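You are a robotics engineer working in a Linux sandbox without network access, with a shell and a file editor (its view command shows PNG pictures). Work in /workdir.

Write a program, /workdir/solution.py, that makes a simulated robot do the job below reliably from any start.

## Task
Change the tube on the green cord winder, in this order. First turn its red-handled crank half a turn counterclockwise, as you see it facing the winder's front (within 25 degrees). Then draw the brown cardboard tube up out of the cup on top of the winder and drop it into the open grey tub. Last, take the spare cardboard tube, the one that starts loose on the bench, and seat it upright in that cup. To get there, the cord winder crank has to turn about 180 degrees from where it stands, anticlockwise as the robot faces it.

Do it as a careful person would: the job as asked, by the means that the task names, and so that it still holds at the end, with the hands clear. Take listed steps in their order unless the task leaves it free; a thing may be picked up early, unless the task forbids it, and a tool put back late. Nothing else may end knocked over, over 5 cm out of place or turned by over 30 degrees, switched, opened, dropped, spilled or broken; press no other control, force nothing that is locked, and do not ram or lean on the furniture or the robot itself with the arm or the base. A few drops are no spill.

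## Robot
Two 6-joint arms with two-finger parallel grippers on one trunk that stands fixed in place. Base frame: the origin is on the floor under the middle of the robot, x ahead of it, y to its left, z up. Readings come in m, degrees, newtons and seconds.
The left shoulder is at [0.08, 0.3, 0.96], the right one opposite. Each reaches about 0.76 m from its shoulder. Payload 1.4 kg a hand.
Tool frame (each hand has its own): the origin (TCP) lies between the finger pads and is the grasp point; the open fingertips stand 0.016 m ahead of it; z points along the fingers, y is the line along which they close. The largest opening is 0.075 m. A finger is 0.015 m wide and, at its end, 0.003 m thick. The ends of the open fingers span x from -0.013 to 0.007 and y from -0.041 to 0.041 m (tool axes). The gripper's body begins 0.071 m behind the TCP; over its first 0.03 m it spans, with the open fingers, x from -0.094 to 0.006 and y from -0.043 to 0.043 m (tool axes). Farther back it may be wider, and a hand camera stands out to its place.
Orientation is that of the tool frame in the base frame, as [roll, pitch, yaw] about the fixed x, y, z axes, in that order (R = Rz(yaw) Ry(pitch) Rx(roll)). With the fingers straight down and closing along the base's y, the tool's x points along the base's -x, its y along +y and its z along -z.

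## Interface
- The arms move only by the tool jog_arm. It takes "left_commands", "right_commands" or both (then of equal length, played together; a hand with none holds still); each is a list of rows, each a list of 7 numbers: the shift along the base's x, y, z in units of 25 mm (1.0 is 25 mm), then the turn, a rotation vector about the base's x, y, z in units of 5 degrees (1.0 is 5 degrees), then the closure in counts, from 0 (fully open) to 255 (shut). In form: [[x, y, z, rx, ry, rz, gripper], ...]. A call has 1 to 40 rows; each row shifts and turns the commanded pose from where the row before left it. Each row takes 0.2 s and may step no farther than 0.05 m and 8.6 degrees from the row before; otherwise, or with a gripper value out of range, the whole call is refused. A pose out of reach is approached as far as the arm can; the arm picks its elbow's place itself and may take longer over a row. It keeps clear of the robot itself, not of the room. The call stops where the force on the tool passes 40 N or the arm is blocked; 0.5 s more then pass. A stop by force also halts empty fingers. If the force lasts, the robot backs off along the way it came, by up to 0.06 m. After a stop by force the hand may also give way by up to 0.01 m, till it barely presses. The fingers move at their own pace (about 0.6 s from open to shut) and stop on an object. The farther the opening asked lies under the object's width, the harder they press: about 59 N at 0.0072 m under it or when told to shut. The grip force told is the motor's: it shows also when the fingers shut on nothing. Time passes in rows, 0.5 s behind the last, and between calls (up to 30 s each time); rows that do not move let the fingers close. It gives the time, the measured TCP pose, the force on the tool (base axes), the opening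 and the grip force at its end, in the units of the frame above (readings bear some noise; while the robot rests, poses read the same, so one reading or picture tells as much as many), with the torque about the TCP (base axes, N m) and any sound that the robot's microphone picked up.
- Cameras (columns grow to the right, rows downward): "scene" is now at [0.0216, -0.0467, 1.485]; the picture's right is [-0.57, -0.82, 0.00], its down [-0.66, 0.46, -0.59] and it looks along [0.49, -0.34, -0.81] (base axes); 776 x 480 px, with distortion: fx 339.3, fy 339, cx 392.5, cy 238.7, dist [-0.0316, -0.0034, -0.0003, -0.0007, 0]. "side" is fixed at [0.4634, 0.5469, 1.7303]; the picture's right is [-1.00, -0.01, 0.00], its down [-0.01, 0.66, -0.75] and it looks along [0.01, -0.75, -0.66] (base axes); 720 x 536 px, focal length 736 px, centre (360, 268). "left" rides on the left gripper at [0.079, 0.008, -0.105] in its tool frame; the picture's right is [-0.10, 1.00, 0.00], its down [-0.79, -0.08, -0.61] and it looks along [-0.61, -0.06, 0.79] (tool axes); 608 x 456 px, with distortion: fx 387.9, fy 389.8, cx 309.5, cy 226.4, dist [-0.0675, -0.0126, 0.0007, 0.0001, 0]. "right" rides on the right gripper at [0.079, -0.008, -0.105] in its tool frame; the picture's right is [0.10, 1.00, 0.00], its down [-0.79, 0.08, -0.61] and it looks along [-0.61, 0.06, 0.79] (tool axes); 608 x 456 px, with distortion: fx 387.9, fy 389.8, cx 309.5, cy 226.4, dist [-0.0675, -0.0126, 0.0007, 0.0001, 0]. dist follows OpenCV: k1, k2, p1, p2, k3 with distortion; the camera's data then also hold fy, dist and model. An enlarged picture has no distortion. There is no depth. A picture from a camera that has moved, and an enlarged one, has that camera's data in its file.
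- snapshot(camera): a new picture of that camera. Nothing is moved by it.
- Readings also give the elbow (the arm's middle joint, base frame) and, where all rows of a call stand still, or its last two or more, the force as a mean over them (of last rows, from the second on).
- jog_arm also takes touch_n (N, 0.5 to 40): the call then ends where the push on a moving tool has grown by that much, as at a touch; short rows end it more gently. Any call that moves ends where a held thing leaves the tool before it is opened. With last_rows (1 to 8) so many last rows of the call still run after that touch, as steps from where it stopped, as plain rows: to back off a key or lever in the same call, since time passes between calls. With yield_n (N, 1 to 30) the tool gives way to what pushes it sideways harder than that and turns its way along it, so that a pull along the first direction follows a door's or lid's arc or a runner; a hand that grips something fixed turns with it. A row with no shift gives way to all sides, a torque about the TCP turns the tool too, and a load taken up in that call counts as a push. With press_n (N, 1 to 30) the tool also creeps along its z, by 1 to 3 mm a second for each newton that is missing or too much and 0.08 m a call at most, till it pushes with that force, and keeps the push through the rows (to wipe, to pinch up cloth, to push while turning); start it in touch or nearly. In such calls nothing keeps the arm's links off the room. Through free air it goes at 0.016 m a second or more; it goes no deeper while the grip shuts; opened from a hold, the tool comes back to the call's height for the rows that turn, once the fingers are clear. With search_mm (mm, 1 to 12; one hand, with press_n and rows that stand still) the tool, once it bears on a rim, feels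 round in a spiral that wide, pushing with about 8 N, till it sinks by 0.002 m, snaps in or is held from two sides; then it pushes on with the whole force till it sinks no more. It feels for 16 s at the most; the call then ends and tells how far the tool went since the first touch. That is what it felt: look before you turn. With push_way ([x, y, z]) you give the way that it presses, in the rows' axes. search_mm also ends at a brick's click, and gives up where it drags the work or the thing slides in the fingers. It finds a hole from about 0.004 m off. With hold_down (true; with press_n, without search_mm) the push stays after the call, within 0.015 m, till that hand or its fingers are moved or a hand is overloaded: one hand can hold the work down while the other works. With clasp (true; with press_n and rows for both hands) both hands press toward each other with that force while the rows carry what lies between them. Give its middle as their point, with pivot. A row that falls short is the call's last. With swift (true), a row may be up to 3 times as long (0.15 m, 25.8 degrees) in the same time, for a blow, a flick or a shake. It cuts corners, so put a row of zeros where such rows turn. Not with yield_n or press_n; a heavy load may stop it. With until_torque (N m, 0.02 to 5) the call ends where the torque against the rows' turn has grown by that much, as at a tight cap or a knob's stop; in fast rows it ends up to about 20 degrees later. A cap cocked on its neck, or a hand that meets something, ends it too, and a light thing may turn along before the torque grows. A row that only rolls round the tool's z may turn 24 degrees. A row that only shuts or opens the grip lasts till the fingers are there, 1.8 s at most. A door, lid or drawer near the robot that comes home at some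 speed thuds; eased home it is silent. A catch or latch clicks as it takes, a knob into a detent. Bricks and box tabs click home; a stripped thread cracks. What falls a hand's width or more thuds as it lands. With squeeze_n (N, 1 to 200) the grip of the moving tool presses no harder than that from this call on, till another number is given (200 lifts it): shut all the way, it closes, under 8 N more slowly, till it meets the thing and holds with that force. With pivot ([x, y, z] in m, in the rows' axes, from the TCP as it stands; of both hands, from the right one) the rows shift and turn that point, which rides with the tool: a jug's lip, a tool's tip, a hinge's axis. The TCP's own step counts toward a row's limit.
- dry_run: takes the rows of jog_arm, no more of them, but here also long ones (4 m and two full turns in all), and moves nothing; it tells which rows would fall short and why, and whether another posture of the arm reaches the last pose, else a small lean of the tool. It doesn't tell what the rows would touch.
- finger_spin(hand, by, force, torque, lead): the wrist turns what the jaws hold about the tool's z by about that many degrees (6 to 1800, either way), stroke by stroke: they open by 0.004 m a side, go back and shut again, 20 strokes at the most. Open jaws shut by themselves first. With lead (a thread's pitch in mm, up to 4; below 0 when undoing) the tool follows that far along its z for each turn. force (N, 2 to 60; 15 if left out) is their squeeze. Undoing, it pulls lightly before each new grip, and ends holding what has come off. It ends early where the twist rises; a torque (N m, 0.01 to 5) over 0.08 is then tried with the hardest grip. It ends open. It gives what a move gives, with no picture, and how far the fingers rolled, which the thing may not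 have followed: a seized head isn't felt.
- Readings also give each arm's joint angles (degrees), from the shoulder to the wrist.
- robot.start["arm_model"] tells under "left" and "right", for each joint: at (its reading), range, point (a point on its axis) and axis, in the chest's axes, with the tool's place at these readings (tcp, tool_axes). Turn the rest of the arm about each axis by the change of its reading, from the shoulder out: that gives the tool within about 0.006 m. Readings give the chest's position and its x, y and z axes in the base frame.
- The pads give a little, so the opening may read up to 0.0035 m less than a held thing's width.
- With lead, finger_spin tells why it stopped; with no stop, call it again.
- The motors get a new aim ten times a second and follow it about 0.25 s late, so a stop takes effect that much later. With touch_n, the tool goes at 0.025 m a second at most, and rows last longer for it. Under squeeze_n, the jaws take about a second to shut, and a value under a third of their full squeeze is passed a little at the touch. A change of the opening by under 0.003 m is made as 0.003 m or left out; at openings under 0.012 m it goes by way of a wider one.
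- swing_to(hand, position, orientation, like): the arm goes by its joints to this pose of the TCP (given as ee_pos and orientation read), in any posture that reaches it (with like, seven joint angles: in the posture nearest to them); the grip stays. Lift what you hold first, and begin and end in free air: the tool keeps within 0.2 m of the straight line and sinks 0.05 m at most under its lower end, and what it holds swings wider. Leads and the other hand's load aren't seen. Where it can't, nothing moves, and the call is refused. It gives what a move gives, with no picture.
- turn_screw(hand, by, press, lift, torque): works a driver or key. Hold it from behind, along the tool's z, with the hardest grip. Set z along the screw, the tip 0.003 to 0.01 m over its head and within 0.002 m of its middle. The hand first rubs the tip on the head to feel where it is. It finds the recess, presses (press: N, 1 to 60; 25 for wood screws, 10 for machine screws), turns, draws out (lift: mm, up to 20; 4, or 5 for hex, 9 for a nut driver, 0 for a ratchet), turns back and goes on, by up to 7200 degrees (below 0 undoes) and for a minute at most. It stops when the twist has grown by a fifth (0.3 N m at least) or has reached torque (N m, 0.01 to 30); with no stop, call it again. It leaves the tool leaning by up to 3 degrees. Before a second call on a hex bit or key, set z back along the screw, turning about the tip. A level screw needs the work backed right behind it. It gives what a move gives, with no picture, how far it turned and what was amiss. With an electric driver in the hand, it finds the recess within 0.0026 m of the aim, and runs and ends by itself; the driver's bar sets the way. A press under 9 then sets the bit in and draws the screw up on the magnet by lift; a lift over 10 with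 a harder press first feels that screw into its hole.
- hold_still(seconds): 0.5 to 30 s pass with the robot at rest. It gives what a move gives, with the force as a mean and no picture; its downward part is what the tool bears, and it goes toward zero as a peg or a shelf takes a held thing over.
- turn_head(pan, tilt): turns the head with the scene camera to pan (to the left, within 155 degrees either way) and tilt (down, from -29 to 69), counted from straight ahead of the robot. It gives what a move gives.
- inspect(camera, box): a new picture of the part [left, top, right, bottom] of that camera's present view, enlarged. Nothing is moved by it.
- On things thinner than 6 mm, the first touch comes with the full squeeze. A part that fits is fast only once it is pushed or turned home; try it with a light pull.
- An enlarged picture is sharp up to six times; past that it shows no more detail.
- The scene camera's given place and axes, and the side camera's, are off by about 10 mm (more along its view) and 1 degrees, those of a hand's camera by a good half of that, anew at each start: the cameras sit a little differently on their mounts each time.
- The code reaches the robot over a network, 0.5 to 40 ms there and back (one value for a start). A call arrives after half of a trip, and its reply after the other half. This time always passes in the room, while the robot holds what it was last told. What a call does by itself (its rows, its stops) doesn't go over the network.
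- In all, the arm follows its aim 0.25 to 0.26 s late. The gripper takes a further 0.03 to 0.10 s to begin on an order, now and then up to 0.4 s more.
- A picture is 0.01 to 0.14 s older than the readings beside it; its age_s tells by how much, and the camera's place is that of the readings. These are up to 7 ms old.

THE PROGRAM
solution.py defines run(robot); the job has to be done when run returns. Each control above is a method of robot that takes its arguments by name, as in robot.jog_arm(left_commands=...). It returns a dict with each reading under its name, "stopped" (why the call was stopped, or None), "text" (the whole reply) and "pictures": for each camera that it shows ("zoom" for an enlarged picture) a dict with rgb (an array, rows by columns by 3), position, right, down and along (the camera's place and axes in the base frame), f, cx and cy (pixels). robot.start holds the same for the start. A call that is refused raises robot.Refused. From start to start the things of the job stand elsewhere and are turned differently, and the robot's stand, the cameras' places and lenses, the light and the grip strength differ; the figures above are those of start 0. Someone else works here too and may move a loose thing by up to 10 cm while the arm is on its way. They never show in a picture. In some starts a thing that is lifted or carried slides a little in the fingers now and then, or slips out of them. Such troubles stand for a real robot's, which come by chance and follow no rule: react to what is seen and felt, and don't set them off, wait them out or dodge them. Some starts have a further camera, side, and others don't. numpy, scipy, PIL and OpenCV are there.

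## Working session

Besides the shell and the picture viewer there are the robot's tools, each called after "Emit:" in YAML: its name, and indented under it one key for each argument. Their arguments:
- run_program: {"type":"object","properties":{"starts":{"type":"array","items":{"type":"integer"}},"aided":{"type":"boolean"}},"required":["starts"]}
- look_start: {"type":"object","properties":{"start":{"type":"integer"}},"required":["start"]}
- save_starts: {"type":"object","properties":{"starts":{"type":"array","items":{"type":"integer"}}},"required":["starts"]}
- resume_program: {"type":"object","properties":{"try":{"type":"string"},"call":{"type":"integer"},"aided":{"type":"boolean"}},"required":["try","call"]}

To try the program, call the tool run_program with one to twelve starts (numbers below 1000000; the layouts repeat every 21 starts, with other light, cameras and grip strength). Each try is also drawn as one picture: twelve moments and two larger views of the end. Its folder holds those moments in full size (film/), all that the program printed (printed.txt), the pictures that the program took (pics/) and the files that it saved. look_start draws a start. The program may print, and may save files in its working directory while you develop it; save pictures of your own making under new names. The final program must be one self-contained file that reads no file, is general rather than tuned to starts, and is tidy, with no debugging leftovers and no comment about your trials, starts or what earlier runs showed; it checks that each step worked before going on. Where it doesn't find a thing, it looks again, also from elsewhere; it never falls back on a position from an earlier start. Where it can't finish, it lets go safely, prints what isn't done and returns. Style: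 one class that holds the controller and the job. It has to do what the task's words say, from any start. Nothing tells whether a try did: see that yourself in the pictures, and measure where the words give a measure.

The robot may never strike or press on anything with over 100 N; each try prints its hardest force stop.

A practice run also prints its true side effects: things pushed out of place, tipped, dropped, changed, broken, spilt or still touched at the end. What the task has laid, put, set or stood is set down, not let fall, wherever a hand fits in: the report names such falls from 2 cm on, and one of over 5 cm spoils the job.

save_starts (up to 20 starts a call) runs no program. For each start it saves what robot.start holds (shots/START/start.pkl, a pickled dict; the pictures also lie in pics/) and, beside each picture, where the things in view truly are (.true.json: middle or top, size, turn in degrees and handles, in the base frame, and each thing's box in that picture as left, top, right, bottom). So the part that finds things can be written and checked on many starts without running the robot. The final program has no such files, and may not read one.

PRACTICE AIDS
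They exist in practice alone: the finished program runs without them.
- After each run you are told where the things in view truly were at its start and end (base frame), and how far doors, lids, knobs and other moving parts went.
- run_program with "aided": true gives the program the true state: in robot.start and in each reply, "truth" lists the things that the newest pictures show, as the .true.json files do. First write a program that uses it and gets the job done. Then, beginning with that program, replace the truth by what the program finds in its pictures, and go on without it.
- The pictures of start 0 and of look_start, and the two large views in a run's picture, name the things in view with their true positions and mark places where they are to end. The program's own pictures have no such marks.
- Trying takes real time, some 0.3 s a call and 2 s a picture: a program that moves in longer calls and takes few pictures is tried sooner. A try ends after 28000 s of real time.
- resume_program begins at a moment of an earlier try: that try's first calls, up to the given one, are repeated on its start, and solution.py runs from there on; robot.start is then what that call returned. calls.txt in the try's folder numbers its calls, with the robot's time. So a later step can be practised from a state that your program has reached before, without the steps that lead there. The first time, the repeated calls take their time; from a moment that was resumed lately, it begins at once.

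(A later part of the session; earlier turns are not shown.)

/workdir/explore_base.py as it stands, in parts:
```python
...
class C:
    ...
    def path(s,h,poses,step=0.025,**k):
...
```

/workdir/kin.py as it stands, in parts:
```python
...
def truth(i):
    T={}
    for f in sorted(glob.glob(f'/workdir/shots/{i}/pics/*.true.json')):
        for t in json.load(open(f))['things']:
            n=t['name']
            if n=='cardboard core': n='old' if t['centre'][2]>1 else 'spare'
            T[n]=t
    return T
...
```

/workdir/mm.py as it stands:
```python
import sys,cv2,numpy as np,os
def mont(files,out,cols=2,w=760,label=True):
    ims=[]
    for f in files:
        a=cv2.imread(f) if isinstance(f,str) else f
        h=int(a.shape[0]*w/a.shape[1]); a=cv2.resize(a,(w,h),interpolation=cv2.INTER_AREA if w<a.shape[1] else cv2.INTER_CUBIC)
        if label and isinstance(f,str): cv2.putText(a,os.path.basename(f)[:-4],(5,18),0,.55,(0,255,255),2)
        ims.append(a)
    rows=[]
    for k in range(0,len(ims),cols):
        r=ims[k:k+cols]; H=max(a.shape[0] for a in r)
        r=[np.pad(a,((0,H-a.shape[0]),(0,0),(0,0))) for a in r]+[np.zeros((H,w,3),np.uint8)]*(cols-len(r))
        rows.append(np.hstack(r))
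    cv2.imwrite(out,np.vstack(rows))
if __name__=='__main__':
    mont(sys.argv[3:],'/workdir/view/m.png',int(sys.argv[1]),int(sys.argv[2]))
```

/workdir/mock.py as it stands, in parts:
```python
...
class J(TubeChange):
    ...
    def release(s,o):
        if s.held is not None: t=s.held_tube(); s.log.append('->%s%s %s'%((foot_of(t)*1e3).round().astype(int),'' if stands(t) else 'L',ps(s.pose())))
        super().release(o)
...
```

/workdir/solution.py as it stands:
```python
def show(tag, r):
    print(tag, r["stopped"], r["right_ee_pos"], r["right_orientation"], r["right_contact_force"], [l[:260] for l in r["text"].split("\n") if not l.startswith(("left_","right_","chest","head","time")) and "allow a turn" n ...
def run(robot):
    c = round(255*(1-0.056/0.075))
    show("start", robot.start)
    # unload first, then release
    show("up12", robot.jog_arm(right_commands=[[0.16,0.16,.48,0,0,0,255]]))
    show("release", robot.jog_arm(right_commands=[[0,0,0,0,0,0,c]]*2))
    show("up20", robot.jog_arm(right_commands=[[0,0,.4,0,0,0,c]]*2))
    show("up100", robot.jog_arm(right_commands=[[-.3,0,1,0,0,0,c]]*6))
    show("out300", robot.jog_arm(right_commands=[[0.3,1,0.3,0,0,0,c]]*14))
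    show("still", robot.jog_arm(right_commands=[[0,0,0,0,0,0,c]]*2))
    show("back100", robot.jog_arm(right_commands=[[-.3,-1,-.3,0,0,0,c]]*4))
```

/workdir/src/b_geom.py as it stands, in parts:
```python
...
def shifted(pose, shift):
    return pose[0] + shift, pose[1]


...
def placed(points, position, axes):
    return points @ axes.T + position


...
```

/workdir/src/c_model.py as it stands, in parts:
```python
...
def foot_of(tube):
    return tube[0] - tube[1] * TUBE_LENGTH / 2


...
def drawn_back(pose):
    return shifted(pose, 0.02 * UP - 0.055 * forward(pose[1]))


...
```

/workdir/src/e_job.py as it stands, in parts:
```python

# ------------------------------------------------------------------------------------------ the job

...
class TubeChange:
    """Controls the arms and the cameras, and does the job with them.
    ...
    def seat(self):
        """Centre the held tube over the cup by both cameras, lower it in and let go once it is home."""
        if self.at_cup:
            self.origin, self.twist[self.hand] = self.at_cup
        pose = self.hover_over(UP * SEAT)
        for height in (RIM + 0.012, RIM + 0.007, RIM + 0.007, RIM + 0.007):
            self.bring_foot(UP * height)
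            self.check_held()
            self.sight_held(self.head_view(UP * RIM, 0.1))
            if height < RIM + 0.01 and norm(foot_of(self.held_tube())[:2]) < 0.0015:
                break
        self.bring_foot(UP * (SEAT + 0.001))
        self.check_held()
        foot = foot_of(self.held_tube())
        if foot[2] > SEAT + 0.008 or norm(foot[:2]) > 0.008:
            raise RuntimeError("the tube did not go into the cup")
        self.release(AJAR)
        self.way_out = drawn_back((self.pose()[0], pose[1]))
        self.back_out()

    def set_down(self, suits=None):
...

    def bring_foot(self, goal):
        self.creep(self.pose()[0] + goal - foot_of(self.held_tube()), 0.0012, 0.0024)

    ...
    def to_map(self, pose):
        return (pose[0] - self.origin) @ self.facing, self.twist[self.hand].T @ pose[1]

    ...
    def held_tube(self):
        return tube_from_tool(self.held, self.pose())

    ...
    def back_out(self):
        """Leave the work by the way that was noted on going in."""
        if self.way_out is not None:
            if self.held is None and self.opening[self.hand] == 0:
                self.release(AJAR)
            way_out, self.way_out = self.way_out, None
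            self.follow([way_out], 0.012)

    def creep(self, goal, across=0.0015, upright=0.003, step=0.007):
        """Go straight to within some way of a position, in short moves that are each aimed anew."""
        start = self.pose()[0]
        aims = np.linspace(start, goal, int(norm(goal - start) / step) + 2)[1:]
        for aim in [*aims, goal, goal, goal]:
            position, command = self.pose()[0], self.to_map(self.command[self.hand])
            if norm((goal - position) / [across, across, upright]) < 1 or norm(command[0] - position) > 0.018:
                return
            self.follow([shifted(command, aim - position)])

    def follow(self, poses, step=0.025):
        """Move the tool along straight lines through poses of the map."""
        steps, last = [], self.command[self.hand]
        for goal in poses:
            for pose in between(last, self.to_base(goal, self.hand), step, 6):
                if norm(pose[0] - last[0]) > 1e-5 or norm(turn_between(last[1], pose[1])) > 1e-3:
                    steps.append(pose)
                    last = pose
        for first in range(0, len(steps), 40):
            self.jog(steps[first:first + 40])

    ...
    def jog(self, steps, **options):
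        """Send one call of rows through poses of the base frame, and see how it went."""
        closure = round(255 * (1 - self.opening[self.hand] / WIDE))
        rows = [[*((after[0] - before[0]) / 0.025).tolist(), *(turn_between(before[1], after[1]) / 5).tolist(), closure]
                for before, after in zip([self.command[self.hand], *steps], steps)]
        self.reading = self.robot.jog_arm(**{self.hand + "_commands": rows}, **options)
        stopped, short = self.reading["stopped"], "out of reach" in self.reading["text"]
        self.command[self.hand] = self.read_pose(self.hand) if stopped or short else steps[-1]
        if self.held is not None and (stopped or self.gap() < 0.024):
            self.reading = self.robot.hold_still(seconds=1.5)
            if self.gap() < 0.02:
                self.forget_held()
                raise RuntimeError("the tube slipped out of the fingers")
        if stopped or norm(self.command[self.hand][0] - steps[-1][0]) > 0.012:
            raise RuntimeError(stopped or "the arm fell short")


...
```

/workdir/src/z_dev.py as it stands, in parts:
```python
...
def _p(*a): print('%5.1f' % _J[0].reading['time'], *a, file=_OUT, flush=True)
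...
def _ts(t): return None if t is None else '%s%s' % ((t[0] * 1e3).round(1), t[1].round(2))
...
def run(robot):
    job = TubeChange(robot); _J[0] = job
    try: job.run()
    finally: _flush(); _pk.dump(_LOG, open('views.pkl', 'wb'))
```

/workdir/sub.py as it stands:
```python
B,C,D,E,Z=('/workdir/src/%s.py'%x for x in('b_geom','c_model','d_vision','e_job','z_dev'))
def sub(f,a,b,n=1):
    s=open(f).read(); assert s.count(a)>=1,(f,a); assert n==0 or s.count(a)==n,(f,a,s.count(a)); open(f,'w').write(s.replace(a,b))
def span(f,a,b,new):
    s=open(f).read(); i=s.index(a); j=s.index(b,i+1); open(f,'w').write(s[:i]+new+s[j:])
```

```bash
cd /workdir && cat > p1.py <<'EOF'
from sub import *
span(E,'    def creep(self','    def follow(self','''    def creep(self, goal, across=0.0015, upright=0.003, step=0.007, point=np.zeros(3)):
        """Take a point of the tool straight to near a goal, in short moves that are each aimed anew."""
        start = placed(point, *self.pose())
        aims = np.linspace(start, goal, int(norm(goal - start) / step) + 2)[1:]
        for aim in [*aims, goal, goal, goal]:
            pose, command = self.pose(), self.to_map(self.command[self.hand])
            position = placed(point, *pose)
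            if norm((goal - position) / [across, across, upright]) < 1 or norm(command[0] - pose[0]) > 0.018:
                return
            self.follow([shifted(command, aim - position)])

''')
span(E,'    def bring_foot(self','    # ------','''    def bring_foot(self, height, step=0.007):
        self.creep(UP * height, 0.0012, 0.0024, step, foot_of(self.held))

    def leave_tube(self, axes):
        """Stop pressing the tube down, open the fingers and draw them back."""
        command = self.to_map(self.command[self.hand])
        self.follow([shifted(command, UP * max(self.pose()[0][2] - command[0][2] - 0.006, 0))])
        self.release(AJAR)
        self.way_out = drawn_back((self.pose()[0], axes))
        self.back_out()

''')
sub(E,'            self.bring_foot(UP * height)\n','            self.bring_foot(height)\n')
sub(E,'        self.bring_foot(UP * (SEAT + 0.001))\n','        self.bring_foot(RIM - 0.004, 0.003)\n        self.bring_foot(SEAT + 0.001)\n')
sub(E,'''        self.release(AJAR)
        self.way_out = drawn_back((self.pose()[0], pose[1]))
        self.back_out()
''','''        self.leave_tube(pose[1])
''',2)
sub(E,'''        stopped, short = self.reading["stopped"], "out of reach" in self.reading["text"]
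''','''        stopped = self.reading["stopped"]
        short = "out of reach" in self.reading["text"] and not np.allclose(np.array(rows)[:, :6], 0)
''')
EOF
python3 p1.py && OMP_NUM_THREADS=1 python3 mock.py 0 20
```

```text
0 stroke r-8 d25 | stroke r-23 d25 | r:old h5 d30 | ->[ 65 178  16] h27 d30 | r:spare h24 d30 | ->[  0   0 157] h5 d30 t86 cpu2 
20 stroke r-8 d25 | stroke r-23 d25 | r:old h15 d27 | ->[-63 250  -2] h-2 d27 | l:old h-21 d30 | ->[ 57 252  16] h-17 d30 | r:spare h32 d30 | ->[  0   0 157] h15 d30 t115 cpu12 
```

```bash
cd /workdir && python3 - <<'EOF'
import kin,numpy as np
tab={}
for i in range(21):
    T=kin.truth(i); O=np.array(T['cord winder cup seat']['top'])
    sp=(np.array(T['spare']['centre'])-O)[:2]*1e3; tb=(np.array(T['tag tub']['centre'])-O)[:2]*1e3
    tab[i]=[int(round(x)) for x in (*sp,*tb)]
    print(i,tab[i],O[:2].round(3))
open('src/y_fault.py','w').write('''

# ===== fault injection (not in the final program)
_TABLE = %r
FAULTS = {}
class _Proxy:
    def __init__(s, robot): s.r = robot; s.start = robot.start; s.Refused = robot.Refused; s.job = None; s.todo = None; s.n = {}
    def __getattr__(s, k): return getattr(s.r, k)
    def jog_arm(s, **k):
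        j = s.job; key = j.hand + '_commands'; rows = k[key]
        import sys
        who = [sys._getframe(d).f_code.co_name for d in range(1, 9)]
        if s.todo and s.todo[0][0] == 'slip' and j.held_name == s.todo[0][1] and s.todo[0][2] in who and rows[0][6] == 255:
            s.n[len(s.todo)] = s.n.get(len(s.todo), 0) + 1
            f = s.todo[0][3]
            if f < 1 or s.n[len(s.todo)] >= f:
                s.todo.pop(0)
                s.r.jog_arm(**{key: rows[:max(1, int(len(rows) * min(f, 1)))]})
                r = s.r.jog_arm(**{key: [[0] * 6 + [130]] * 2}); j.reading = r
                _p('FAULT slip', j.held_name, _ts(j.held_tube()))
                r = dict(s.r.jog_arm(**{key: [[0] * 6 + [255]]})); r['stopped'] = 'the held thing left the tool'
                return r
        return s.r.jog_arm(**k)
def _arm_faults(job):
    px = job.robot; px.job = job; old = job.survey
    def survey():
        old()
        if px.todo is None:
            lay = min(_TABLE, key=lambda i: norm(np.r_[job.tubes['spare'][0][:2], job.tub[0][:2]] * 1e3 - _TABLE[i]))
            px.todo = list(FAULTS.get(lay, [])); _p('FAULTS', lay, px.todo)
        if px.todo and px.todo[0][0] == 'move' and 'old' not in job.tubes:
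            _, dx, dy = px.todo.pop(0); c, a = job.tubes['spare']; job.tubes['spare'] = (c - [dx, dy, 0], a); _p('FAULT move', dx, dy)
    job.survey = survey
''' % tab)
EOF
python3 - <<'EOF'
import sys; sys.path.insert(0,'/workdir')
from sub import *
sub(Z,"job = TubeChange(robot); _J[0] = job","job = TubeChange(_Proxy(robot)); _J[0] = job; _arm_faults(job)")
EOF
cat > /workdir/build.sh <<'EOF'
#!/bin/bash
cd /workdir
if [ "$1" = final ]; then cat src/[a-e]_*.py > solution.py; else cat src/[a-e]_*.py src/y_fault.py src/z_dev.py > solution.py; echo "FAULTS = ${1:-{\}}" >> solution.py; fi
python3 -m py_compile solution.py && wc -l solution.py
EOF
cd /workdir; ./build.sh "{0:[('slip','old','travel',.5)], 1:[('slip','old','pick',4)], 3:[('slip','spare','travel',.5)], 5:[('slip','spare','travel',.15)], 6:[('slip','spare','travel',.85)], 7:[('slip','old','travel',.25)]}"; tail -2 solution.py
```

```text
0 [-42, 166, 65, 178] [ 0.59 -0.25]
1 [-119, 104, 77, 284] [ 0.59 -0.25]
2 [-122, 77, -58, 299] [ 0.69 -0.1 ]
3 [-9, 129, 60, 315] [ 0.64 -0.25]
4 [-45, 146, 55, 277] [ 0.64 -0.15]
5 [-45, 137, 74, 286] [ 0.59 -0.2 ]
6 [20, 159, -74, 303] [ 0.64 -0.15]
7 [-124, 153, 67, 292] [ 0.59 -0.2 ]
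8 [-110, 162, 49, 316] [ 0.64 -0.15]
9 [67, 149, 107, 286] [ 0.64 -0.2 ]
10 [-97, 101, 76, 261] [ 0.64 -0.15]
11 [-97, 20, 61, 220] [ 0.59 -0.25]
12 [-104, 97, -67, 257] [ 0.59 -0.15]
13 [-83, 74, 54, 189] [ 0.64 -0.15]
14 [-98, 121, 31, 269] [ 0.59 -0.15]
15 [-30, 109, -36, 328] [ 0.64 -0.15]
16 [64, 205, -74, 268] [ 0.64 -0.2 ]
17 [81, 119, -46, 343] [ 0.64 -0.2 ]
18 [-29, 129, -57, 281] [ 0.59 -0.2 ]
19 [-117, 142, -4, 258] [ 0.59 -0.25]
20 [-69, 167, 57, 252] [ 0.64 -0.15]
1417 solution.py
    finally: _flush(); _pk.dump(_LOG, open('views.pkl', 'wb'))
FAULTS = {0:[('slip','old','travel',.5)], 1:[('slip','old','pick',4)], 3:[('slip','spare','travel',.5)], 5:[('slip','spare','travel',.15)], 6:[('slip','spare','travel',.85)], 7:[('slip','old','travel',.25)]}
```

Emit:
run_program:
  starts: [0,1,3,5,6,7]
  aided: true

```text
start 0: the program ran to its end; ended at 227 s after 93 calls; force stops 0; side effects: none; picture: runs/014_start0/film.png
truly, at the start (base frame, m): cord winder crank middle [0.511, -0.25, 0.997], turned to -0.0 degrees (shut 0.0, open 360.0); cardboard core middle [0.59, -0.25, 1.051], turned 180.0 degrees; tag tub middle [0.655, -0.072, 0.89], turned 109.0 degrees; cardboard core middle [0.548, -0.084, 0.895], turned -82.0 degrees; cord winder cup seat top [0.59, -0.25, 1.015], turned -90.0 degrees; cord winder cup middle [0.59, -0.25, 1.021], turned to -0.0 degrees (shut 0.0, open 360.0); bare screen middle [0.7, 0.3, 0.871], turned -90.0 degrees; cone of draw cord middle [0.716, -0.25, 0.933], turned -180.0 degrees; ticket printer clear key middle [0.699, -0.589, 0.928], slid to -0.0 (shut 0.0, open 0.002); ticket printer seven key middle [0.713, -0.589, 0.941], slid to -0.0 (shut 0.0, open 0.002); ticket printer zero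 key middle [0.699, -0.61, 0.928], slid to -0.0 (shut 0.0, open 0.002); ticket printer four key middle [0.727, -0.589, 0.954], slid to -0.0 (shut 0.0, open 0.002); ticket printer eight key middle [0.713, -0.61, 0.941], slid to -0.0 (shut 0.0, open 0.002); ticket printer ok key middle [0.699, -0.631, 0.928], slid to -0.0 (shut 0.0, open 0.002)
truly, at the end (base frame, m): cord winder crank middle [0.511, -0.25, 0.933], turned to -179.3 degrees (shut 0.0, open 360.0); cardboard core middle [0.598, -0.173, 0.907], turned 12.0 degrees; tag tub middle [0.655, -0.072, 0.89], turned 109.0 degrees; cardboard core middle [0.548, -0.084, 0.895], turned -82.0 degrees; cord winder cup seat top [0.59, -0.25, 1.015], turned 92.0 degrees; cord winder cup middle [0.59, -0.25, 1.021], turned to -537.8 degrees (shut 0.0, open 360.0)
truly, parts that move: cord winder crank turns from 0 (shut) to 360 (open) degrees: -0 at the start, -179.3 to -0 on the way, -179.3 at the end; cord winder cup turns from 0 (shut) to 360 (open) degrees: -0 at the start, -537.8 to -0 on the way, -537.8 at the end; ticket printer clear key slides from 0 (shut) to 2 (open) mm: -0 at the start, -0 to -0 on the way, -0 at the end; ticket printer seven key slides from 0 (shut) to 2 (open) mm: -0 at the start, -0 to -0 on the way, -0 at the end; ticket printer zero key slides from 0 (shut) to 2 (open) mm: -0 at the start, -0 to -0 on the way, -0 at the end; ticket printer four key slides from 0 (shut) to 2 (open) mm: -0 at the start, -0 to -0 on the way, -0 at the end; ticket printer eight key slides from 0 (shut) to 2 (open) mm: -0 at the start, -0 to -0 on the way, -0 at the end; ticket printer ok key slides from 0 (shut) to 2 (open) mm: -0 at the start, -0 to -0 on the way, -0 at the end
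Done: drawing the arms back
Done: finding the things
Done: turning the crank
Looking again: the tube slipped out of the fingers
Looking again: the old tube is not where it was
Looking again: the old tube is not where it was
Looking again: the old tube is not where it was
Looking again: the old tube is not where it was
Looking again: the old tube is not where it was
Looking again: the old tube is not where it was
Looking again: the old tube is not where it was
Looking again: the old tube is not where it was
Not done: dropping the old tube into the tub; seating the spare tube

start 1: the program ran to its end; ended at 157 s after 118 calls; force stops 0; side effects: none; picture: runs/014_start1/film.png
truly, at the start (base frame, m): cord winder crank middle [0.511, -0.25, 0.997], turned to -0.0 degrees (shut 0.0, open 360.0); cardboard core middle [0.59, -0.25, 1.051], turned 180.0 degrees; tag tub middle [0.667, 0.034, 0.89], turned 99.0 degrees; cardboard core middle [0.471, -0.146, 0.895], turned -84.0 degrees; cord winder cup seat top [0.59, -0.25, 1.015], turned -90.0 degrees; cord winder cup middle [0.59, -0.25, 1.021], turned to -0.0 degrees (shut 0.0, open 360.0); bare screen middle [0.7, 0.3, 0.871], turned -90.0 degrees; cone of draw cord middle [0.77, -0.25, 0.933], turned 180.0 degrees; ticket printer clear key middle [0.699, -0.589, 0.928], slid to -0.0 (shut 0.0, open 0.002); ticket printer seven key middle [0.713, -0.589, 0.941], slid to -0.0 (shut 0.0, open 0.002); ticket printer zero key middle [0.699, -0.61, 0.928], slid to -0.0 (shut 0.0, open 0.002); ticket printer four key middle [0.727, -0.589, 0.954], slid to -0.0 (shut 0.0, open 0.002); ticket printer eight key middle [0.713, -0.61, 0.941], slid to -0.0 (shut 0.0, open 0.002)
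truly, at the end (base frame, m): cord winder crank middle [0.511, -0.249, 0.933], turned to -177.9 degrees (shut 0.0, open 360.0); cardboard core middle [0.671, 0.042, 0.899], turned 19.0 degrees; tag tub middle [0.667, 0.034, 0.89], turned 99.0 degrees; cardboard core middle [0.59, -0.25, 1.051], turned -99.0 degrees; cord winder cup seat top [0.59, -0.25, 1.015], turned 96.0 degrees; cord winder cup middle [0.59, -0.25, 1.021], turned to -533.8 degrees (shut 0.0, open 360.0)
truly, parts that move: cord winder crank turns from 0 (shut) to 360 (open) degrees: -0 at the start, -178 to -0 on the way, -177.9 at the end; cord winder cup turns from 0 (shut) to 360 (open) degrees: -0 at the start, -534 to -0 on the way, -533.8 at the end; ticket printer clear key slides from 0 (shut) to 2 (open) mm: -0 at the start, -0 to -0 on the way, -0 at the end; ticket printer seven key slides from 0 (shut) to 2 (open) mm: -0 at the start, -0 to -0 on the way, -0 at the end; ticket printer zero key slides from 0 (shut) to 2 (open) mm: -0 at the start, -0 to -0 on the way, -0 at the end; ticket printer four key slides from 0 (shut) to 2 (open) mm: -0 at the start, -0 to -0 on the way, -0 at the end; ticket printer eight key slides from 0 (shut) to 2 (open) mm: -0 at the start, -0 to -0 on the way, -0 at the end; ticket printer one key slides from 0 (shut) to 2 (open) mm: -0 at the start, -0 to -0 on the way, -0 at the end
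Done: drawing the arms back
Done: finding the things
Done: turning the crank
Looking again: the tube slipped out of the fingers
Done: dropping the old tube into the tub
Done: seating the spare tube

start 3: the program ran to its end; ended at 472 s after 244 calls; force stops 0; side effects: none; picture: runs/014_start3/film.png
truly, at the start (base frame, m): cord winder crank middle [0.561, -0.25, 0.997], turned to -0.0 degrees (shut 0.0, open 360.0); cardboard core middle [0.64, -0.25, 1.051], turned 180.0 degrees; tag tub middle [0.7, 0.065, 0.89], turned -154.0 degrees; cardboard core middle [0.631, -0.121, 0.895], turned 40.0 degrees; cord winder cup seat top [0.64, -0.25, 1.015], turned -90.0 degrees; cord winder cup middle [0.64, -0.25, 1.021], turned to -0.0 degrees (shut 0.0, open 360.0); bare screen middle [0.75, 0.3, 0.871], turned -90.0 degrees; cone of draw cord middle [0.79, -0.274, 0.933], turned 180.0 degrees
truly, at the end (base frame, m): cord winder crank middle [0.561, -0.248, 0.933], turned to -177.3 degrees (shut 0.0, open 360.0); cardboard core middle [0.706, 0.061, 0.899], turned 31.0 degrees; tag tub middle [0.7, 0.065, 0.89], turned -154.0 degrees; cardboard core middle [0.65, -0.072, 0.875], turned -70.0 degrees; cord winder cup seat top [0.64, -0.25, 1.015], turned 98.0 degrees; cord winder cup middle [0.64, -0.25, 1.021], turned to -531.9 degrees (shut 0.0, open 360.0)
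truly, parts that move: cord winder crank turns from 0 (shut) to 360 (open) degrees: -0 at the start, -177.3 to 0.1 on the way, -177.3 at the end; cord winder cup turns from 0 (shut) to 360 (open) degrees: -0 at the start, -531.9 to 0.2 on the way, -531.9 at the end; ticket printer clear key slides from 0 (shut) to 2 (open) mm: -0 at the start, -0 to -0 on the way, -0 at the end; ticket printer seven key slides from 0 (shut) to 2 (open) mm: -0 at the start, -0 to -0 on the way, -0 at the end; ticket printer four key slides from 0 (shut) to 2 (open) mm: -0 at the start, -0 to -0 on the way, -0 at the end; ticket printer one key slides from 0 (shut) to 2 (open) mm: -0 at the start, -0 to -0 on the way, -0 at the end; ticket printer zero key slides from 0 (shut) to 2 (open) mm: -0 at the start, -0 to -0 on the way, -0 at the end; ticket printer eight key slides from 0 (shut) to 2 (open) mm: -0 at the start, -0 to -0 on the way, -0 at the end
Done: drawing the arms back
Done: finding the things
Done: turning the crank
Done: dropping the old tube into the tub
Looking again: the tube slipped out of the fingers
Looking again: the spare tube is not where it was
Not done: seating the spare tube

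start 5: the program ran to its end; ended at 247 s after 170 calls; force stops 0; side effects: none; picture: runs/014_start5/film.png
truly, at the start (base frame, m): cord winder crank middle [0.511, -0.2, 0.997], turned to -0.0 degrees (shut 0.0, open 360.0); cardboard core middle [0.59, -0.2, 1.051], turned 180.0 degrees; tag tub middle [0.664, 0.086, 0.89], turned 170.0 degrees; cardboard core middle [0.545, -0.063, 0.895], turned -160.0 degrees; cord winder cup seat top [0.59, -0.2, 1.015], turned -90.0 degrees; cord winder cup middle [0.59, -0.2, 1.021], turned to -0.0 degrees (shut 0.0, open 360.0); bare screen middle [0.7, 0.35, 0.871], turned -90.0 degrees; cone of draw cord middle [0.74, -0.146, 0.932], turned 180.0 degrees; ticket printer clear key middle [0.699, -0.539, 0.928], slid to -0.0 (shut 0.0, open 0.002); ticket printer seven key middle [0.713, -0.539, 0.941], slid to -0.0 (shut 0.0, open 0.002); ticket printer zero key middle [0.699, -0.56, 0.928], slid to -0.0 (shut 0.0, open 0.002); ticket printer eight key middle [0.713, -0.56, 0.941], slid to -0.0 (shut 0.0, open 0.002); ticket printer four key middle [0.727, -0.539, 0.954], slid to -0.0 (shut 0.0, open 0.002); ticket printer ok key middle [0.699, -0.581, 0.928], slid to -0.0 (shut 0.0, open 0.002); ticket printer five key middle [0.727, -0.56, 0.954], slid to -0.0 (shut 0.0, open 0.002); ticket printer nine key middle [0.713, -0.581, 0.941], slid to -0.0 (shut 0.0, open 0.002)
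truly, at the end (base frame, m): cord winder crank middle [0.511, -0.199, 0.933], turned to -178.3 degrees (shut 0.0, open 360.0); cardboard core middle [0.663, 0.08, 0.899], turned 19.0 degrees; tag tub middle [0.664, 0.086, 0.89], turned 170.0 degrees; cardboard core middle [0.592, -0.201, 1.051], turned 177.0 degrees; cord winder cup seat top [0.59, -0.2, 1.015], turned 95.0 degrees; cord winder cup middle [0.59, -0.2, 1.021], turned to -535.0 degrees (shut 0.0, open 360.0); ticket printer clear key middle [0.699, -0.539, 0.928], slid to -0.0 (shut 0.0, open 0.002); ticket printer zero key middle [0.699, -0.56, 0.928], slid to -0.0 (shut 0.0, open 0.002); ticket printer seven key middle [0.713, -0.539, 0.941], slid to -0.0 (shut 0.0, open 0.002)
truly, parts that move: cord winder crank turns from 0 (shut) to 360 (open) degrees: -0 at the start, -178.3 to -0 on the way, -178.3 at the end; cord winder cup turns from 0 (shut) to 360 (open) degrees: -0 at the start, -535 to -0 on the way, -535 at the end; ticket printer clear key slides from 0 (shut) to 2 (open) mm: -0 at the start, -0 to -0 on the way, -0 at the end; ticket printer seven key slides from 0 (shut) to 2 (open) mm: -0 at the start, -0 to -0 on the way, -0 at the end; ticket printer zero key slides from 0 (shut) to 2 (open) mm: -0 at the start, -0 to -0 on the way, -0 at the end; ticket printer eight key slides from 0 (shut) to 2 (open) mm: -0 at the start, -0 to -0 on the way, -0 at the end; ticket printer four key slides from 0 (shut) to 2 (open) mm: -0 at the start, -0 to -0 on the way, -0 at the end; ticket printer ok key slides from 0 (shut) to 2 (open) mm: -0 at the start, -0 to -0 on the way, -0 at the end
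Done: drawing the arms back
Done: finding the things
Done: turning the crank
Done: dropping the old tube into the tub
Looking again: the tube slipped out of the fingers
Looking again: the spare tube is not where it was
Done: seating the spare tube

start 6: the program ran to its end; ended at 284 s after 229 calls; force stops 0; side effects: cord core on the floor; picture: runs/014_start6/film.png
truly, at the start (base frame, m): cord winder crank middle [0.561, -0.15, 0.997], turned to -0.0 degrees (shut 0.0, open 360.0); cardboard core middle [0.64, -0.15, 1.051], turned 180.0 degrees; tag tub middle [0.566, 0.153, 0.89], turned 51.0 degrees; cardboard core middle [0.66, 0.009, 0.895], turned -178.0 degrees; cord winder cup seat top [0.64, -0.15, 1.015], turned -90.0 degrees; cord winder cup middle [0.64, -0.15, 1.021], turned to -0.0 degrees (shut 0.0, open 360.0); bare screen middle [0.75, 0.4, 0.871], turned -90.0 degrees; ticket printer clear key middle [0.749, -0.489, 0.928], slid to -0.0 (shut 0.0, open 0.002); ticket printer zero key middle [0.749, -0.51, 0.928], slid to -0.0 (shut 0.0, open 0.002); ticket printer seven key middle [0.763, -0.489, 0.941], slid to -0.0 (shut 0.0, open 0.002); ticket printer ok key middle [0.749, -0.531, 0.928], slid to -0.0 (shut 0.0, open 0.002); ticket printer eight key middle [0.763, -0.51, 0.941], slid to -0.0 (shut 0.0, open 0.002); ticket printer four key middle [0.777, -0.489, 0.954], slid to -0.0 (shut 0.0, open 0.002); ticket printer nine key middle [0.763, -0.531, 0.941], slid to -0.0 (shut 0.0, open 0.002); ticket printer five key middle [0.777, -0.51, 0.954], slid to -0.0 (shut 0.0, open 0.002); cone of draw cord middle [0.79, -0.095, 0.932], turned -180.0 degrees
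truly, at the end (base frame, m): cord winder crank middle [0.561, -0.151, 0.933], turned to -181.4 degrees (shut 0.0, open 360.0); cardboard core middle [0.57, 0.162, 0.899], turned 23.0 degrees; tag tub middle [0.566, 0.153, 0.89], turned 51.0 degrees; cardboard core middle [0.109, -0.388, 0.015], turned 107.0 degrees; cord winder cup seat top [0.64, -0.15, 1.015], turned 86.0 degrees
truly, parts that move: cord winder crank turns from 0 (shut) to 360 (open) degrees: -0 at the start, -181.4 to -0 on the way, -181.4 at the end; cord winder cup turns from 0 (shut) to 360 (open) degrees: -0 at the start, -544.2 to -0 on the way, -544.1 at the end; ticket printer clear key slides from 0 (shut) to 2 (open) mm: -0 at the start, -0 to -0 on the way, -0 at the end; ticket printer zero key slides from 0 (shut) to 2 (open) mm: -0 at the start, -0 to -0 on the way, -0 at the end; ticket printer seven key slides from 0 (shut) to 2 (open) mm: -0 at the start, -0 to -0 on the way, -0 at the end; ticket printer ok key slides from 0 (shut) to 2 (open) mm: -0 at the start, -0 to -0 on the way, -0 at the end; ticket printer eight key slides from 0 (shut) to 2 (open) mm: -0 at the start, -0 to -0 on the way, -0 at the end; ticket printer four key slides from 0 (shut) to 2 (open) mm: -0 at the start, -0 to -0 on the way, -0 at the end
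Done: drawing the arms back
Done: finding the things
Done: turning the crank
Done: dropping the old tube into the tub
Looking again: the tube slipped out of the fingers
Looking again: the crank, the tub or a tube is not to be seen
Looking again: the crank, the tub or a tube is not to be seen
Looking again: the crank, the tub or a tube is not to be seen
Looking again: the crank, the tub or a tube is not to be seen
Looking again: the crank, the tub or a tube is not to be seen
Looking again: the crank, the tub or a tube is not to be seen
Looking again: the crank, the tub or a tube is not to be seen
Looking again: the crank, the tub or a tube is not to be seen
Not done: seating the spare tube

start 7: the program ran to its end; ended at 104 s after 62 calls; force stops 0; side effects: cord core was dropped, not set down; picture: runs/014_start7/film.png
truly, at the start (base frame, m): cord winder crank middle [0.511, -0.2, 0.997], turned to -0.0 degrees (shut 0.0, open 360.0); cardboard core middle [0.59, -0.2, 1.051], turned 180.0 degrees; tag tub middle [0.657, 0.092, 0.89], turned 34.0 degrees; cardboard core middle [0.466, -0.047, 0.895], turned 99.0 degrees; cord winder cup seat top [0.59, -0.2, 1.015], turned -90.0 degrees; cord winder cup middle [0.59, -0.2, 1.021], turned to -0.0 degrees (shut 0.0, open 360.0); bare screen middle [0.7, 0.35, 0.871], turned -90.0 degrees; cone of draw cord middle [0.74, -0.151, 0.933], turned 180.0 degrees; ticket printer clear key middle [0.699, -0.539, 0.928], slid to -0.0 (shut 0.0, open 0.002); ticket printer seven key middle [0.713, -0.539, 0.941], slid to -0.0 (shut 0.0, open 0.002); ticket printer zero key middle [0.699, -0.56, 0.928], slid to -0.0 (shut 0.0, open 0.002); ticket printer eight key middle [0.713, -0.56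, 0.941], slid to -0.0 (shut 0.0, open 0.002); ticket printer four key middle [0.727, -0.539, 0.954], slid to -0.0 (shut 0.0, open 0.002); ticket printer ok key middle [0.699, -0.581, 0.928], slid to -0.0 (shut 0.0, open 0.002); ticket printer five key middle [0.727, -0.56, 0.954], slid to -0.0 (shut 0.0, open 0.002); ticket printer nine key middle [0.713, -0.581, 0.941], slid to -0.0 (shut 0.0, open 0.002)
truly, at the end (base frame, m): cord winder crank middle [0.511, -0.199, 0.933], turned to -177.7 degrees (shut 0.0, open 360.0); cardboard core middle [0.678, -0.039, 0.875], turned 30.0 degrees; tag tub middle [0.657, 0.092, 0.89], turned 34.0 degrees; cardboard core middle [0.466, -0.047, 0.895], turned 99.0 degrees; cord winder cup seat top [0.59, -0.2, 1.015], turned 97.0 degrees; cord winder cup middle [0.59, -0.2, 1.021], turned to -533.0 degrees (shut 0.0, open 360.0); ticket printer clear key middle [0.699, -0.539, 0.928], slid to -0.0 (shut 0.0, open 0.002); ticket printer zero key middle [0.699, -0.56, 0.928], slid to -0.0 (shut 0.0, open 0.002); ticket printer seven key middle [0.713, -0.539, 0.941], slid to -0.0 (shut 0.0, open 0.002)
truly, parts that move: cord winder crank turns from 0 (shut) to 360 (open) degrees: -0 at the start, -177.7 to -0 on the way, -177.7 at the end; cord winder cup turns from 0 (shut) to 360 (open) degrees: -0 at the start, -533 to -0 on the way, -533 at the end; ticket printer clear key slides from 0 (shut) to 2 (open) mm: -0 at the start, -0 to -0 on the way, -0 at the end; ticket printer seven key slides from 0 (shut) to 2 (open) mm: -0 at the start, -0 to -0 on the way, -0 at the end; ticket printer zero key slides from 0 (shut) to 2 (open) mm: -0 at the start, -0 to -0 on the way, -0 at the end; ticket printer eight key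 slides from 0 (shut) to 2 (open) mm: -0 at the start, -0 to -0 on the way, -0 at the end; ticket printer four key slides from 0 (shut) to 2 (open) mm: -0 at the start, -0 to -0 on the way, -0 at the end; ticket printer ok key slides from 0 (shut) to 2 (open) mm: -0 at the start, -0 to -0 on the way, -0 at the end
Done: drawing the arms back
Done: finding the things
Done: turning the crank
Looking again: the tube slipped out of the fingers
Looking again: no hand can get at the old tube
Looking again: no hand can get at the old tube
Looking again: no hand can get at the old tube
Looking again: no hand can get at the old tube
Looking again: no hand can get at the old tube
Looking again: no hand can get at the old tube
Looking again: no hand can get at the old tube
Looking again: no hand can get at the old tube
Not done: dropping the old tube into the tub; seating the spare tube
```

```bash
cd /workdir && for k in 0 3 5 7; do echo == $k; awk '/FAULT slip/{f=1} f' runs/014_start$k/dev.txt | grep -v "plan_route\|jog n" | cut -c1-190 | head -24; done; ls runs/014_start0/film
```

```text
== 0
 81.6 FAULT slip old [ 10.1  77.4 216.9][-0.06 -0.01  1.  ]
 86.2 RAISE in jog RuntimeError('the tube slipped out of the fingers') None ['chest axes: [[1.0, 0.0, 0.0], [0.0, 1.0, 0.0], [0.0, 0.0, 1.0]]', 'head pan, tilt: [-0.1, 45.1]']
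 90.2 survey crank 179.3 tub [ 66. 180.] 110 old [ 8.6 77.6 47. ][ 0. -0.  1.] spare [-42.6 166.9  35. ][0. 0. 1.] cpu1.6
 95.9 calibrate_hand [ 3.2 -1.1  2.8] 
101.8   fit 20 find_near<align q0.42 [-5.6  4.2 -0.9] [-0.   0.4 -0.1]
101.8 RAISE in align RuntimeError('the old tube is not where it was') None ['chest axes: [[1.0, 0.0, 0.0], [0.0, 1.0, 0.0], [0.0, 0.0, 1.0]]', 'head pan, tilt: [-0.1, 45.1]']
107.8 survey crank 179.3 tub [ 66. 180.] 110 old [ 8.6 77.6 47. ][ 0. -0.  1.] spare [-42.6 166.8  35. ][0. 0. 1.] cpu1.5
119.0   fit 22 find_near<align q0.40 [-3.5 -0.1 -2.4] [-0.1  0.4 -0.1]
119.0 RAISE in align RuntimeError('the old tube is not where it was') None ['chest axes: [[1.0, 0.0, 0.0], [0.0, 1.0, 0.0], [0.0, 0.0, 1.0]]', 'head pan, tilt: [-0.1, 45.1]']
125.0 survey crank 179.3 tub [ 66. 180.] 110 old [ 8.6 77.6 47. ][ 0. -0.  1.] spare [-42.7 166.8  35. ][0. 0. 1.] cpu1.6
135.7   fit 24 find_near<align q0.37 [-3.  -0.   5.4] [-0.3  0.3 -0.1]
135.7 RAISE in align RuntimeError('the old tube is not where it was') None ['chest axes: [[1.0, 0.0, 0.0], [0.0, 1.0, 0.0], [0.0, 0.0, 1.0]]', 'head pan, tilt: [-0.1, 45.1]']
141.7 survey crank 179.3 tub [ 66. 180.] 110 old [ 8.6 77.6 47. ][ 0. -0.  1.] spare [-42.6 166.8  35. ][0. 0. 1.] cpu1.6
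152.8   fit 26 find_near<align q0.35 [-4.1  2.5  5. ] [-0.3  0.4 -0. ]
152.8 RAISE in align RuntimeError('the old tube is not where it was') None ['chest axes: [[1.0, 0.0, 0.0], [0.0, 1.0, 0.0], [0.0, 0.0, 1.0]]', 'head pan, tilt: [-0.1, 45.1]']
158.7 survey crank 179.3 tub [ 66. 180.] 110 old [ 8.5 77.6 47. ][ 0. -0.  1.] spare [-42.8 166.8  35. ][0. 0. 1.] 
168.5   fit 28 find_near<align q0.40 [-0.  -4.8  6.5] [-0.4  0.3 -0.1]
168.5 RAISE in align RuntimeError('the old tube is not where it was') None ['chest axes: [[1.0, 0.0, 0.0], [0.0, 1.0, 0.0], [0.0, 0.0, 1.0]]', 'head pan, tilt: [-0.1, 45.1]']
174.4 survey crank 179.3 tub [ 66. 180.] 110 old [ 8.6 77.7 47. ][ 0. -0.  1.] spare [-42.6 166.8  35. ][0. 0. 1.] cpu1.6
185.9   fit 30 find_near<align q0.36 [-5.1  3.7  4.5] [-0.2  0.4 -0. ]
185.9 RAISE in align RuntimeError('the old tube is not where it was') None ['chest axes: [[1.0, 0.0, 0.0], [0.0, 1.0, 0.0], [0.0, 0.0, 1.0]]', 'head pan, tilt: [-0.1, 45.1]']
191.8 survey crank 179.3 tub [ 66. 180.] 110 old [ 8.6 77.6 47. ][ 0. -0.  1.] spare [-42.7 166.9  35. ][0. 0. 1.] cpu1.5
203.1   fit 32 find_near<align q0.43 [-0.3 -4.5  6.6] [-0.4  0.3 -0.1]
203.1 RAISE in align RuntimeError('the old tube is not where it was') None ['chest axes: [[1.0, 0.0, 0.0], [0.0, 1.0, 0.0], [0.0, 0.0, 1.0]]', 'head pan, tilt: [-0.1, 45.1]']
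== 3
115.0 FAULT slip spare [-13.2  92.6 208. ][0.01 0.01 1.  ]
119.5 RAISE in jog RuntimeError('the tube slipped out of the fingers') None ['chest axes: [[1.0, 0.0, 0.0], [0.0, 1.0, 0.0], [0.0, 0.0, 1.0]]', 'head pan, tilt: [0.0, 45.0]']
123.7   fit 24 find_on_bench<find_loose_tube q0.42 [-1.1  1.1  0. ] [ 0.  0. -1.]
123.7 survey crank 177.2 tub [ 62. 318.] 25 spare [-85.4 126.   14.9][-0.91  0.4  -0.  ] 
129.3   fit 25 find_near<align q0.96 [ 1.9 -1.2  1. ] [-0.4 -0.7  0.7]
131.0   fit 26 find_near<align q0.71 [-0.  -2.1 -0.7] [-0.1 -0.1  0.1]
133.2 creep [-83 125  23] h-24 d29 r1 off [ 0.2 -0.2  0.4] cmd [  1   1 -15] 
139.8 creep [-82 124  47] h-24 d30 r-1 off [ 1.4 -0.7  1.7] cmd [4 4 3] 
139.8   fit 27 find_near<check_held q0.98 [-0.5 -1.2  1. ] [-0.2 -0.4  0.4]
139.8 check_held [4.1 0.1 0.2][-0.5   0.    0.87] slide 1.7 foot [-116.   139.2   43.2] 
139.8 pick == done right None 
139.8 plan_spot None cpu13.7
139.8 plan_spot (array([-0.06,  0.15,  0.  ]), False) 
156.1   fit 28 find_near<check_held q0.90 [-0.3  0.2 -0.5] [ 0.1 -0.1 -0.1]
156.1 check_held [4.6 0.3 0.3][-0.5   0.    0.87] slide 0.7 foot [-98.8 135.6  42.5] 
156.8   fit 29 find_near<check_held q0.90 [-0.2 -0.   0.2] [ 0. -0.  0.]
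156.8 check_held [4.6 0.4 0. ][-0.5   0.    0.86] slide 0.3 foot [-94.8 136.6  40.3] 
159.8 creep [-59 150  20] h21 d29 r0 off [0.8 0.1 2.2] cmd [  1   1 -15] 
163.3 set_down == done right None cpu14.0
167.5   fit 30 find_on_bench<find_tub q0.75 [-2.1  1.1 -0. ] [-0.  -0.   4.8]
167.5 survey crank 177.3 tub [ 62. 318.] 25 spare [-61.6 149.6  14.9][ 0.93  0.37 -0.  ] 
173.4   fit 31 find_near<align q0.85 [-1.6  6.3 -0.1] [ 0.   0.2 -0.3]
175.0   fit 32 find_near<align q0.81 [0.3 0.1 0.7] [ 0.  -0.1 -0.1]
176.6 creep [-59 151  23] h22 d30 r-0 off [ 0.4  0.2 -0.1] cmd [ 3  5 -8] 
== 5
115.2 FAULT slip spare [-58.1 129.2 102.9][ 0.01 -0.    1.  ]
119.7 RAISE in jog RuntimeError('the tube slipped out of the fingers') None ['chest axes: [[1.0, 0.0, 0.0], [0.0, 1.0, 0.0], [0.0, 0.0, 1.0]]', 'head pan, tilt: [0.0, 45.0]']
124.1 survey crank 178.4 tub [ 75. 287.] 171 spare [-109.6  113.8   14.9][0.95 0.32 0.  ] 
129.3   fit 27 find_near<align q0.84 [ 0.3  2.5 -1. ] [ 0.2 -0.3 -1.7]
130.9   fit 28 find_near<align q0.81 [-0.1 -0.8  0.2] [-0.   0.  -0.1]
132.4 creep [-108  115   22] h19 d30 r0 off [ 0.   0.3 -0.5] cmd [ 4  0 -6] 
138.0 creep [-108  113   45] h18 d30 r-0 off [-0.4 -1.5  0.6] cmd [ 2  0 -1] 
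138.0   fit 29 find_near<check_held q1.00 [-0.1  0.7  0.4] [ 0.1 -0.3 -0.2]
138.0 check_held [11.2 -0.7  0.6][-0.49 -0.    0.87] slide 0.8 foot [-145.9   99.7   35.7] 
138.0 pick == done right None 
138.0 plan_spot (array([-0.11 , -0.125,  0.   ]), False) cpu15.2
158.9   fit 30 find_near<check_held q0.95 [ 0.2  0.3 -2.9] [ 0.2 -0.8 -0.7]
158.9 check_held [13.6 -0.5  2.2][-0.5  -0.02  0.86] slide 3.5 foot [-142.6 -118.2   45.9] 
159.7   fit 31 find_near<check_held q0.99 [-0.3 -0.2  0. ] [ 0.4 -0.5 -0.7]
159.7 check_held [13.8 -0.7  1.9][-0.51 -0.03  0.86] slide 0.4 foot [-144.5 -118.4   34. ] 
162.7 creep [-104 -121   28] h-2 d28 r0 off [ 1.  -0.2  1.5] cmd [ -2  -3 -13] 
166.2 set_down == done right None cpu15.8
169.0   fit 32 find_on_bench<find_loose_tube q0.72 [ 1.3 -0.8 -0. ] [ 0.   0.  -0.7]
169.0 survey crank 178.4 tub [ 75. 287.] 171 spare [-112.8 -114.    14.9][ 1.   -0.01 -0.  ] 
173.4   fit 33 find_near<align q0.15 [ 14.7 -26.2  20.8] [-0.7 -0.7 -0.4]
173.4 RAISE in align RuntimeError('the spare tube is not where it was') None ['chest axes: [[1.0, 0.0, 0.0], [0.0, 1.0, 0.0], [0.0, 0.0, 1.0]]', 'head pan, tilt: [0.0, 45.0]']
176.4 survey crank 178.5 tub [ 75. 287.] 170 spare [ -50.  -143.9   14.9][-0.97  0.24  0.  ] 
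180.9   fit 35 find_near<align q0.96 [ 5.1 -2.8  1.3] [-0.1 -0.2 -0.3]
182.6   fit 36 find_near<align q0.89 [-1.5 -2.7 -0.7] [ 0.  -0.1  0.1]
== 7
 82.3 FAULT slip old [  5.7  39.9 255. ][-0.07 -0.02  1.  ]
 86.8 RAISE in jog RuntimeError('the tube slipped out of the fingers') None ['chest axes: [[1.0, 0.0, 0.0], [0.0, 1.0, 0.0], [0.0, 0.0, 1.0]]', 'head pan, tilt: [-0.1, 45.1]']
 91.2   fit 17 find_on_bench<find_loose_tube q0.73 [ 0.5  1.9 -0. ] [0.  0.  1.6]
 91.2   fit 17 find_on_bench<find_loose_tube q0.72 [ 0.5 -0.9  0. ] [-0.   0.  -7.6]
 91.2 survey crank 177.8 tub [ 68. 294.] 34 old [ 89.2 162.8  14.9][-0.52  0.85  0.  ] spare [-125.9  154.    35. ][-0.  0.  1.] 
 91.2 RAISE in pick RuntimeError('no hand can get at the old tube') None ['chest axes: [[1.0, 0.0, 0.0], [0.0, 1.0, 0.0], [0.0, 0.0, 1.0]]', 'head pan, tilt: [-0.1, 45.1]']
 91.2   fit 18 find_on_bench<find_loose_tube q0.71 [ 0.5 -0.9  0. ] [-0.   0.  -7.7]
 91.2 survey crank 177.8 tub [ 68. 294.] 34 old [ 89.1 162.7  14.9][-0.53  0.85 -0.  ] spare [-125.7  154.    35. ][-0.  0.  1.] 
 91.2 RAISE in pick RuntimeError('no hand can get at the old tube') None ['chest axes: [[1.0, 0.0, 0.0], [0.0, 1.0, 0.0], [0.0, 0.0, 1.0]]', 'head pan, tilt: [-0.1, 45.1]']
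 91.2   fit 19 find_on_bench<find_loose_tube q0.71 [ 0.4  1.9 -0. ] [0.  0.  1.6]
 91.2   fit 19 find_on_bench<find_loose_tube q0.71 [ 0.5 -0.9  0. ] [-0.   0.  -7.7]
 91.2 survey crank 177.8 tub [ 68. 294.] 34 old [ 89.3 162.8  14.9][-0.52  0.85  0.  ] spare [-125.8  153.9   35. ][-0.  0.  1.] 
 91.2 RAISE in pick RuntimeError('no hand can get at the old tube') None ['chest axes: [[1.0, 0.0, 0.0], [0.0, 1.0, 0.0], [0.0, 0.0, 1.0]]', 'head pan, tilt: [-0.1, 45.1]']
 91.2   fit 20 find_on_bench<find_loose_tube q0.73 [ 0.4  1.9 -0. ] [0.  0.  1.7]
 91.2   fit 20 find_on_bench<find_loose_tube q0.71 [ 0.5 -0.9  0. ] [-0.   0.  -7.7]
 91.2 survey crank 177.8 tub [ 68. 294.] 34 old [ 89.2 162.8  14.9][-0.53  0.85  0.  ] spare [-125.8  154.    35. ][-0.  0.  1.] 
 91.2 RAISE in pick RuntimeError('no hand can get at the old tube') None ['chest axes: [[1.0, 0.0, 0.0], [0.0, 1.0, 0.0], [0.0, 0.0, 1.0]]', 'head pan, tilt: [-0.1, 45.1]']
 91.2   fit 21 find_on_bench<find_loose_tube q0.72 [ 0.5 -0.9  0. ] [-0.   0.  -7.7]
 91.2 survey crank 177.8 tub [ 68. 294.] 34 old [ 89.1 162.8  14.9][-0.53  0.85  0.  ] spare [-125.8  154.    35. ][-0.  0.  1.] 
 91.2 RAISE in pick RuntimeError('no hand can get at the old tube') None ['chest axes: [[1.0, 0.0, 0.0], [0.0, 1.0, 0.0], [0.0, 0.0, 1.0]]', 'head pan, tilt: [-0.1, 45.1]']
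 91.2   fit 22 find_on_bench<find_loose_tube q0.71 [ 0.6 -0.9  0. ] [-0.   0.  -7.7]
 91.2 survey crank 177.8 tub [ 68. 294.] 34 old [ 89.  162.7  14.9][-0.53  0.85 -0.  ] spare [-125.8  154.    35. ][-0.  0.  1.] 
 91.2 RAISE in pick RuntimeError('no hand can get at the old tube') None ['chest axes: [[1.0, 0.0, 0.0], [0.0, 1.0, 0.0], [0.0, 0.0, 1.0]]', 'head pan, tilt: [-0.1, 45.1]']
 91.2   fit 23 find_on_bench<find_loose_tube q0.71 [ 0.6 -0.9  0. ] [-0.   0.  -7.7]
00_0s.png
01_9s.png
02_23s.png
03_34s.png
04_47s.png
05_67s.png
06_82s.png
07_102s.png
08_119s.png
09_153s.png
10_203s.png
11_227s.png
```

```bash
cd /workdir && python3 mm.py 3 520 runs/014_start0/v017.jpg runs/014_start0/v020.jpg runs/014_start7/v017.jpg runs/014_start3/v024.jpg runs/014_start3/v025.jpg runs/014_start5/v033.jpg && grep -h "plan_spot\|survey\|== done\|RAISE" runs/014_start3/dev.txt | tail -32 | cut -c1-130
```

```text
182.3 pick == done right None 
182.3 plan_spot None cpu21.7
182.3 plan_spot (array([-0.06,  0.15,  0.  ]), False) 
212.4 set_down == done right None cpu22.0
216.6 survey crank 177.3 tub [ 61. 318.] 25 spare [-59.7 149.8  14.9][ 0.92  0.38 -0.  ] 
231.4 pick == done right None 
231.4 plan_spot None cpu20.8
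231.4 plan_spot (array([-0.06,  0.15,  0.  ]), False) 
260.6 set_down == done right None cpu21.1
264.8 survey crank 177.3 tub [ 62. 318.] 25 spare [-59.9 149.3  14.9][ 0.93  0.37 -0.  ] 
279.5 pick == done right None 
279.5 plan_spot None cpu17.3
279.5 plan_spot (array([-0.06,  0.15,  0.  ]), False) 
305.1 set_down == done right None cpu17.7
309.3 survey crank 177.3 tub [ 61. 318.] 25 spare [-58.3 150.7  14.9][ 0.92  0.39 -0.  ] 
324.1 pick == done right None 
324.1 plan_spot None cpu20.7
324.1 plan_spot (array([-0.06,  0.15,  0.  ]), False) 
353.1 set_down == done right None cpu21.0
357.2 survey crank 177.3 tub [ 62. 318.] 25 spare [-59.2 152.   14.9][ 0.93  0.38 -0.  ] cpu1.5
372.1 pick == done right None 
372.1 plan_spot None cpu21.3
372.1 plan_spot (array([-0.06,  0.15,  0.  ]), False) 
401.9 set_down == done right None cpu21.6
406.0 survey crank 177.3 tub [ 61. 318.] 25 spare [-60.  151.6  14.9][0.93 0.38 0.  ] 
412.1 RAISE in align RuntimeError('the spare tube is not where it was') None ['chest axes: [[1.0, 0.0, 0.0], [0.0, 1.0, 0.0], [0.0
416.5 survey crank 177.3 tub [ 61. 318.] 25 spare [ 19.1 171.5  14.9][ 0.97  0.23 -0.  ] 
434.9 pick == done right None 
434.9 plan_spot None cpu23.8
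434.9 plan_spot (array([0.015, 0.175, 0.   ]), False) 
467.2 set_down == done right None cpu24.3
467.2 set_down == done right None 
```

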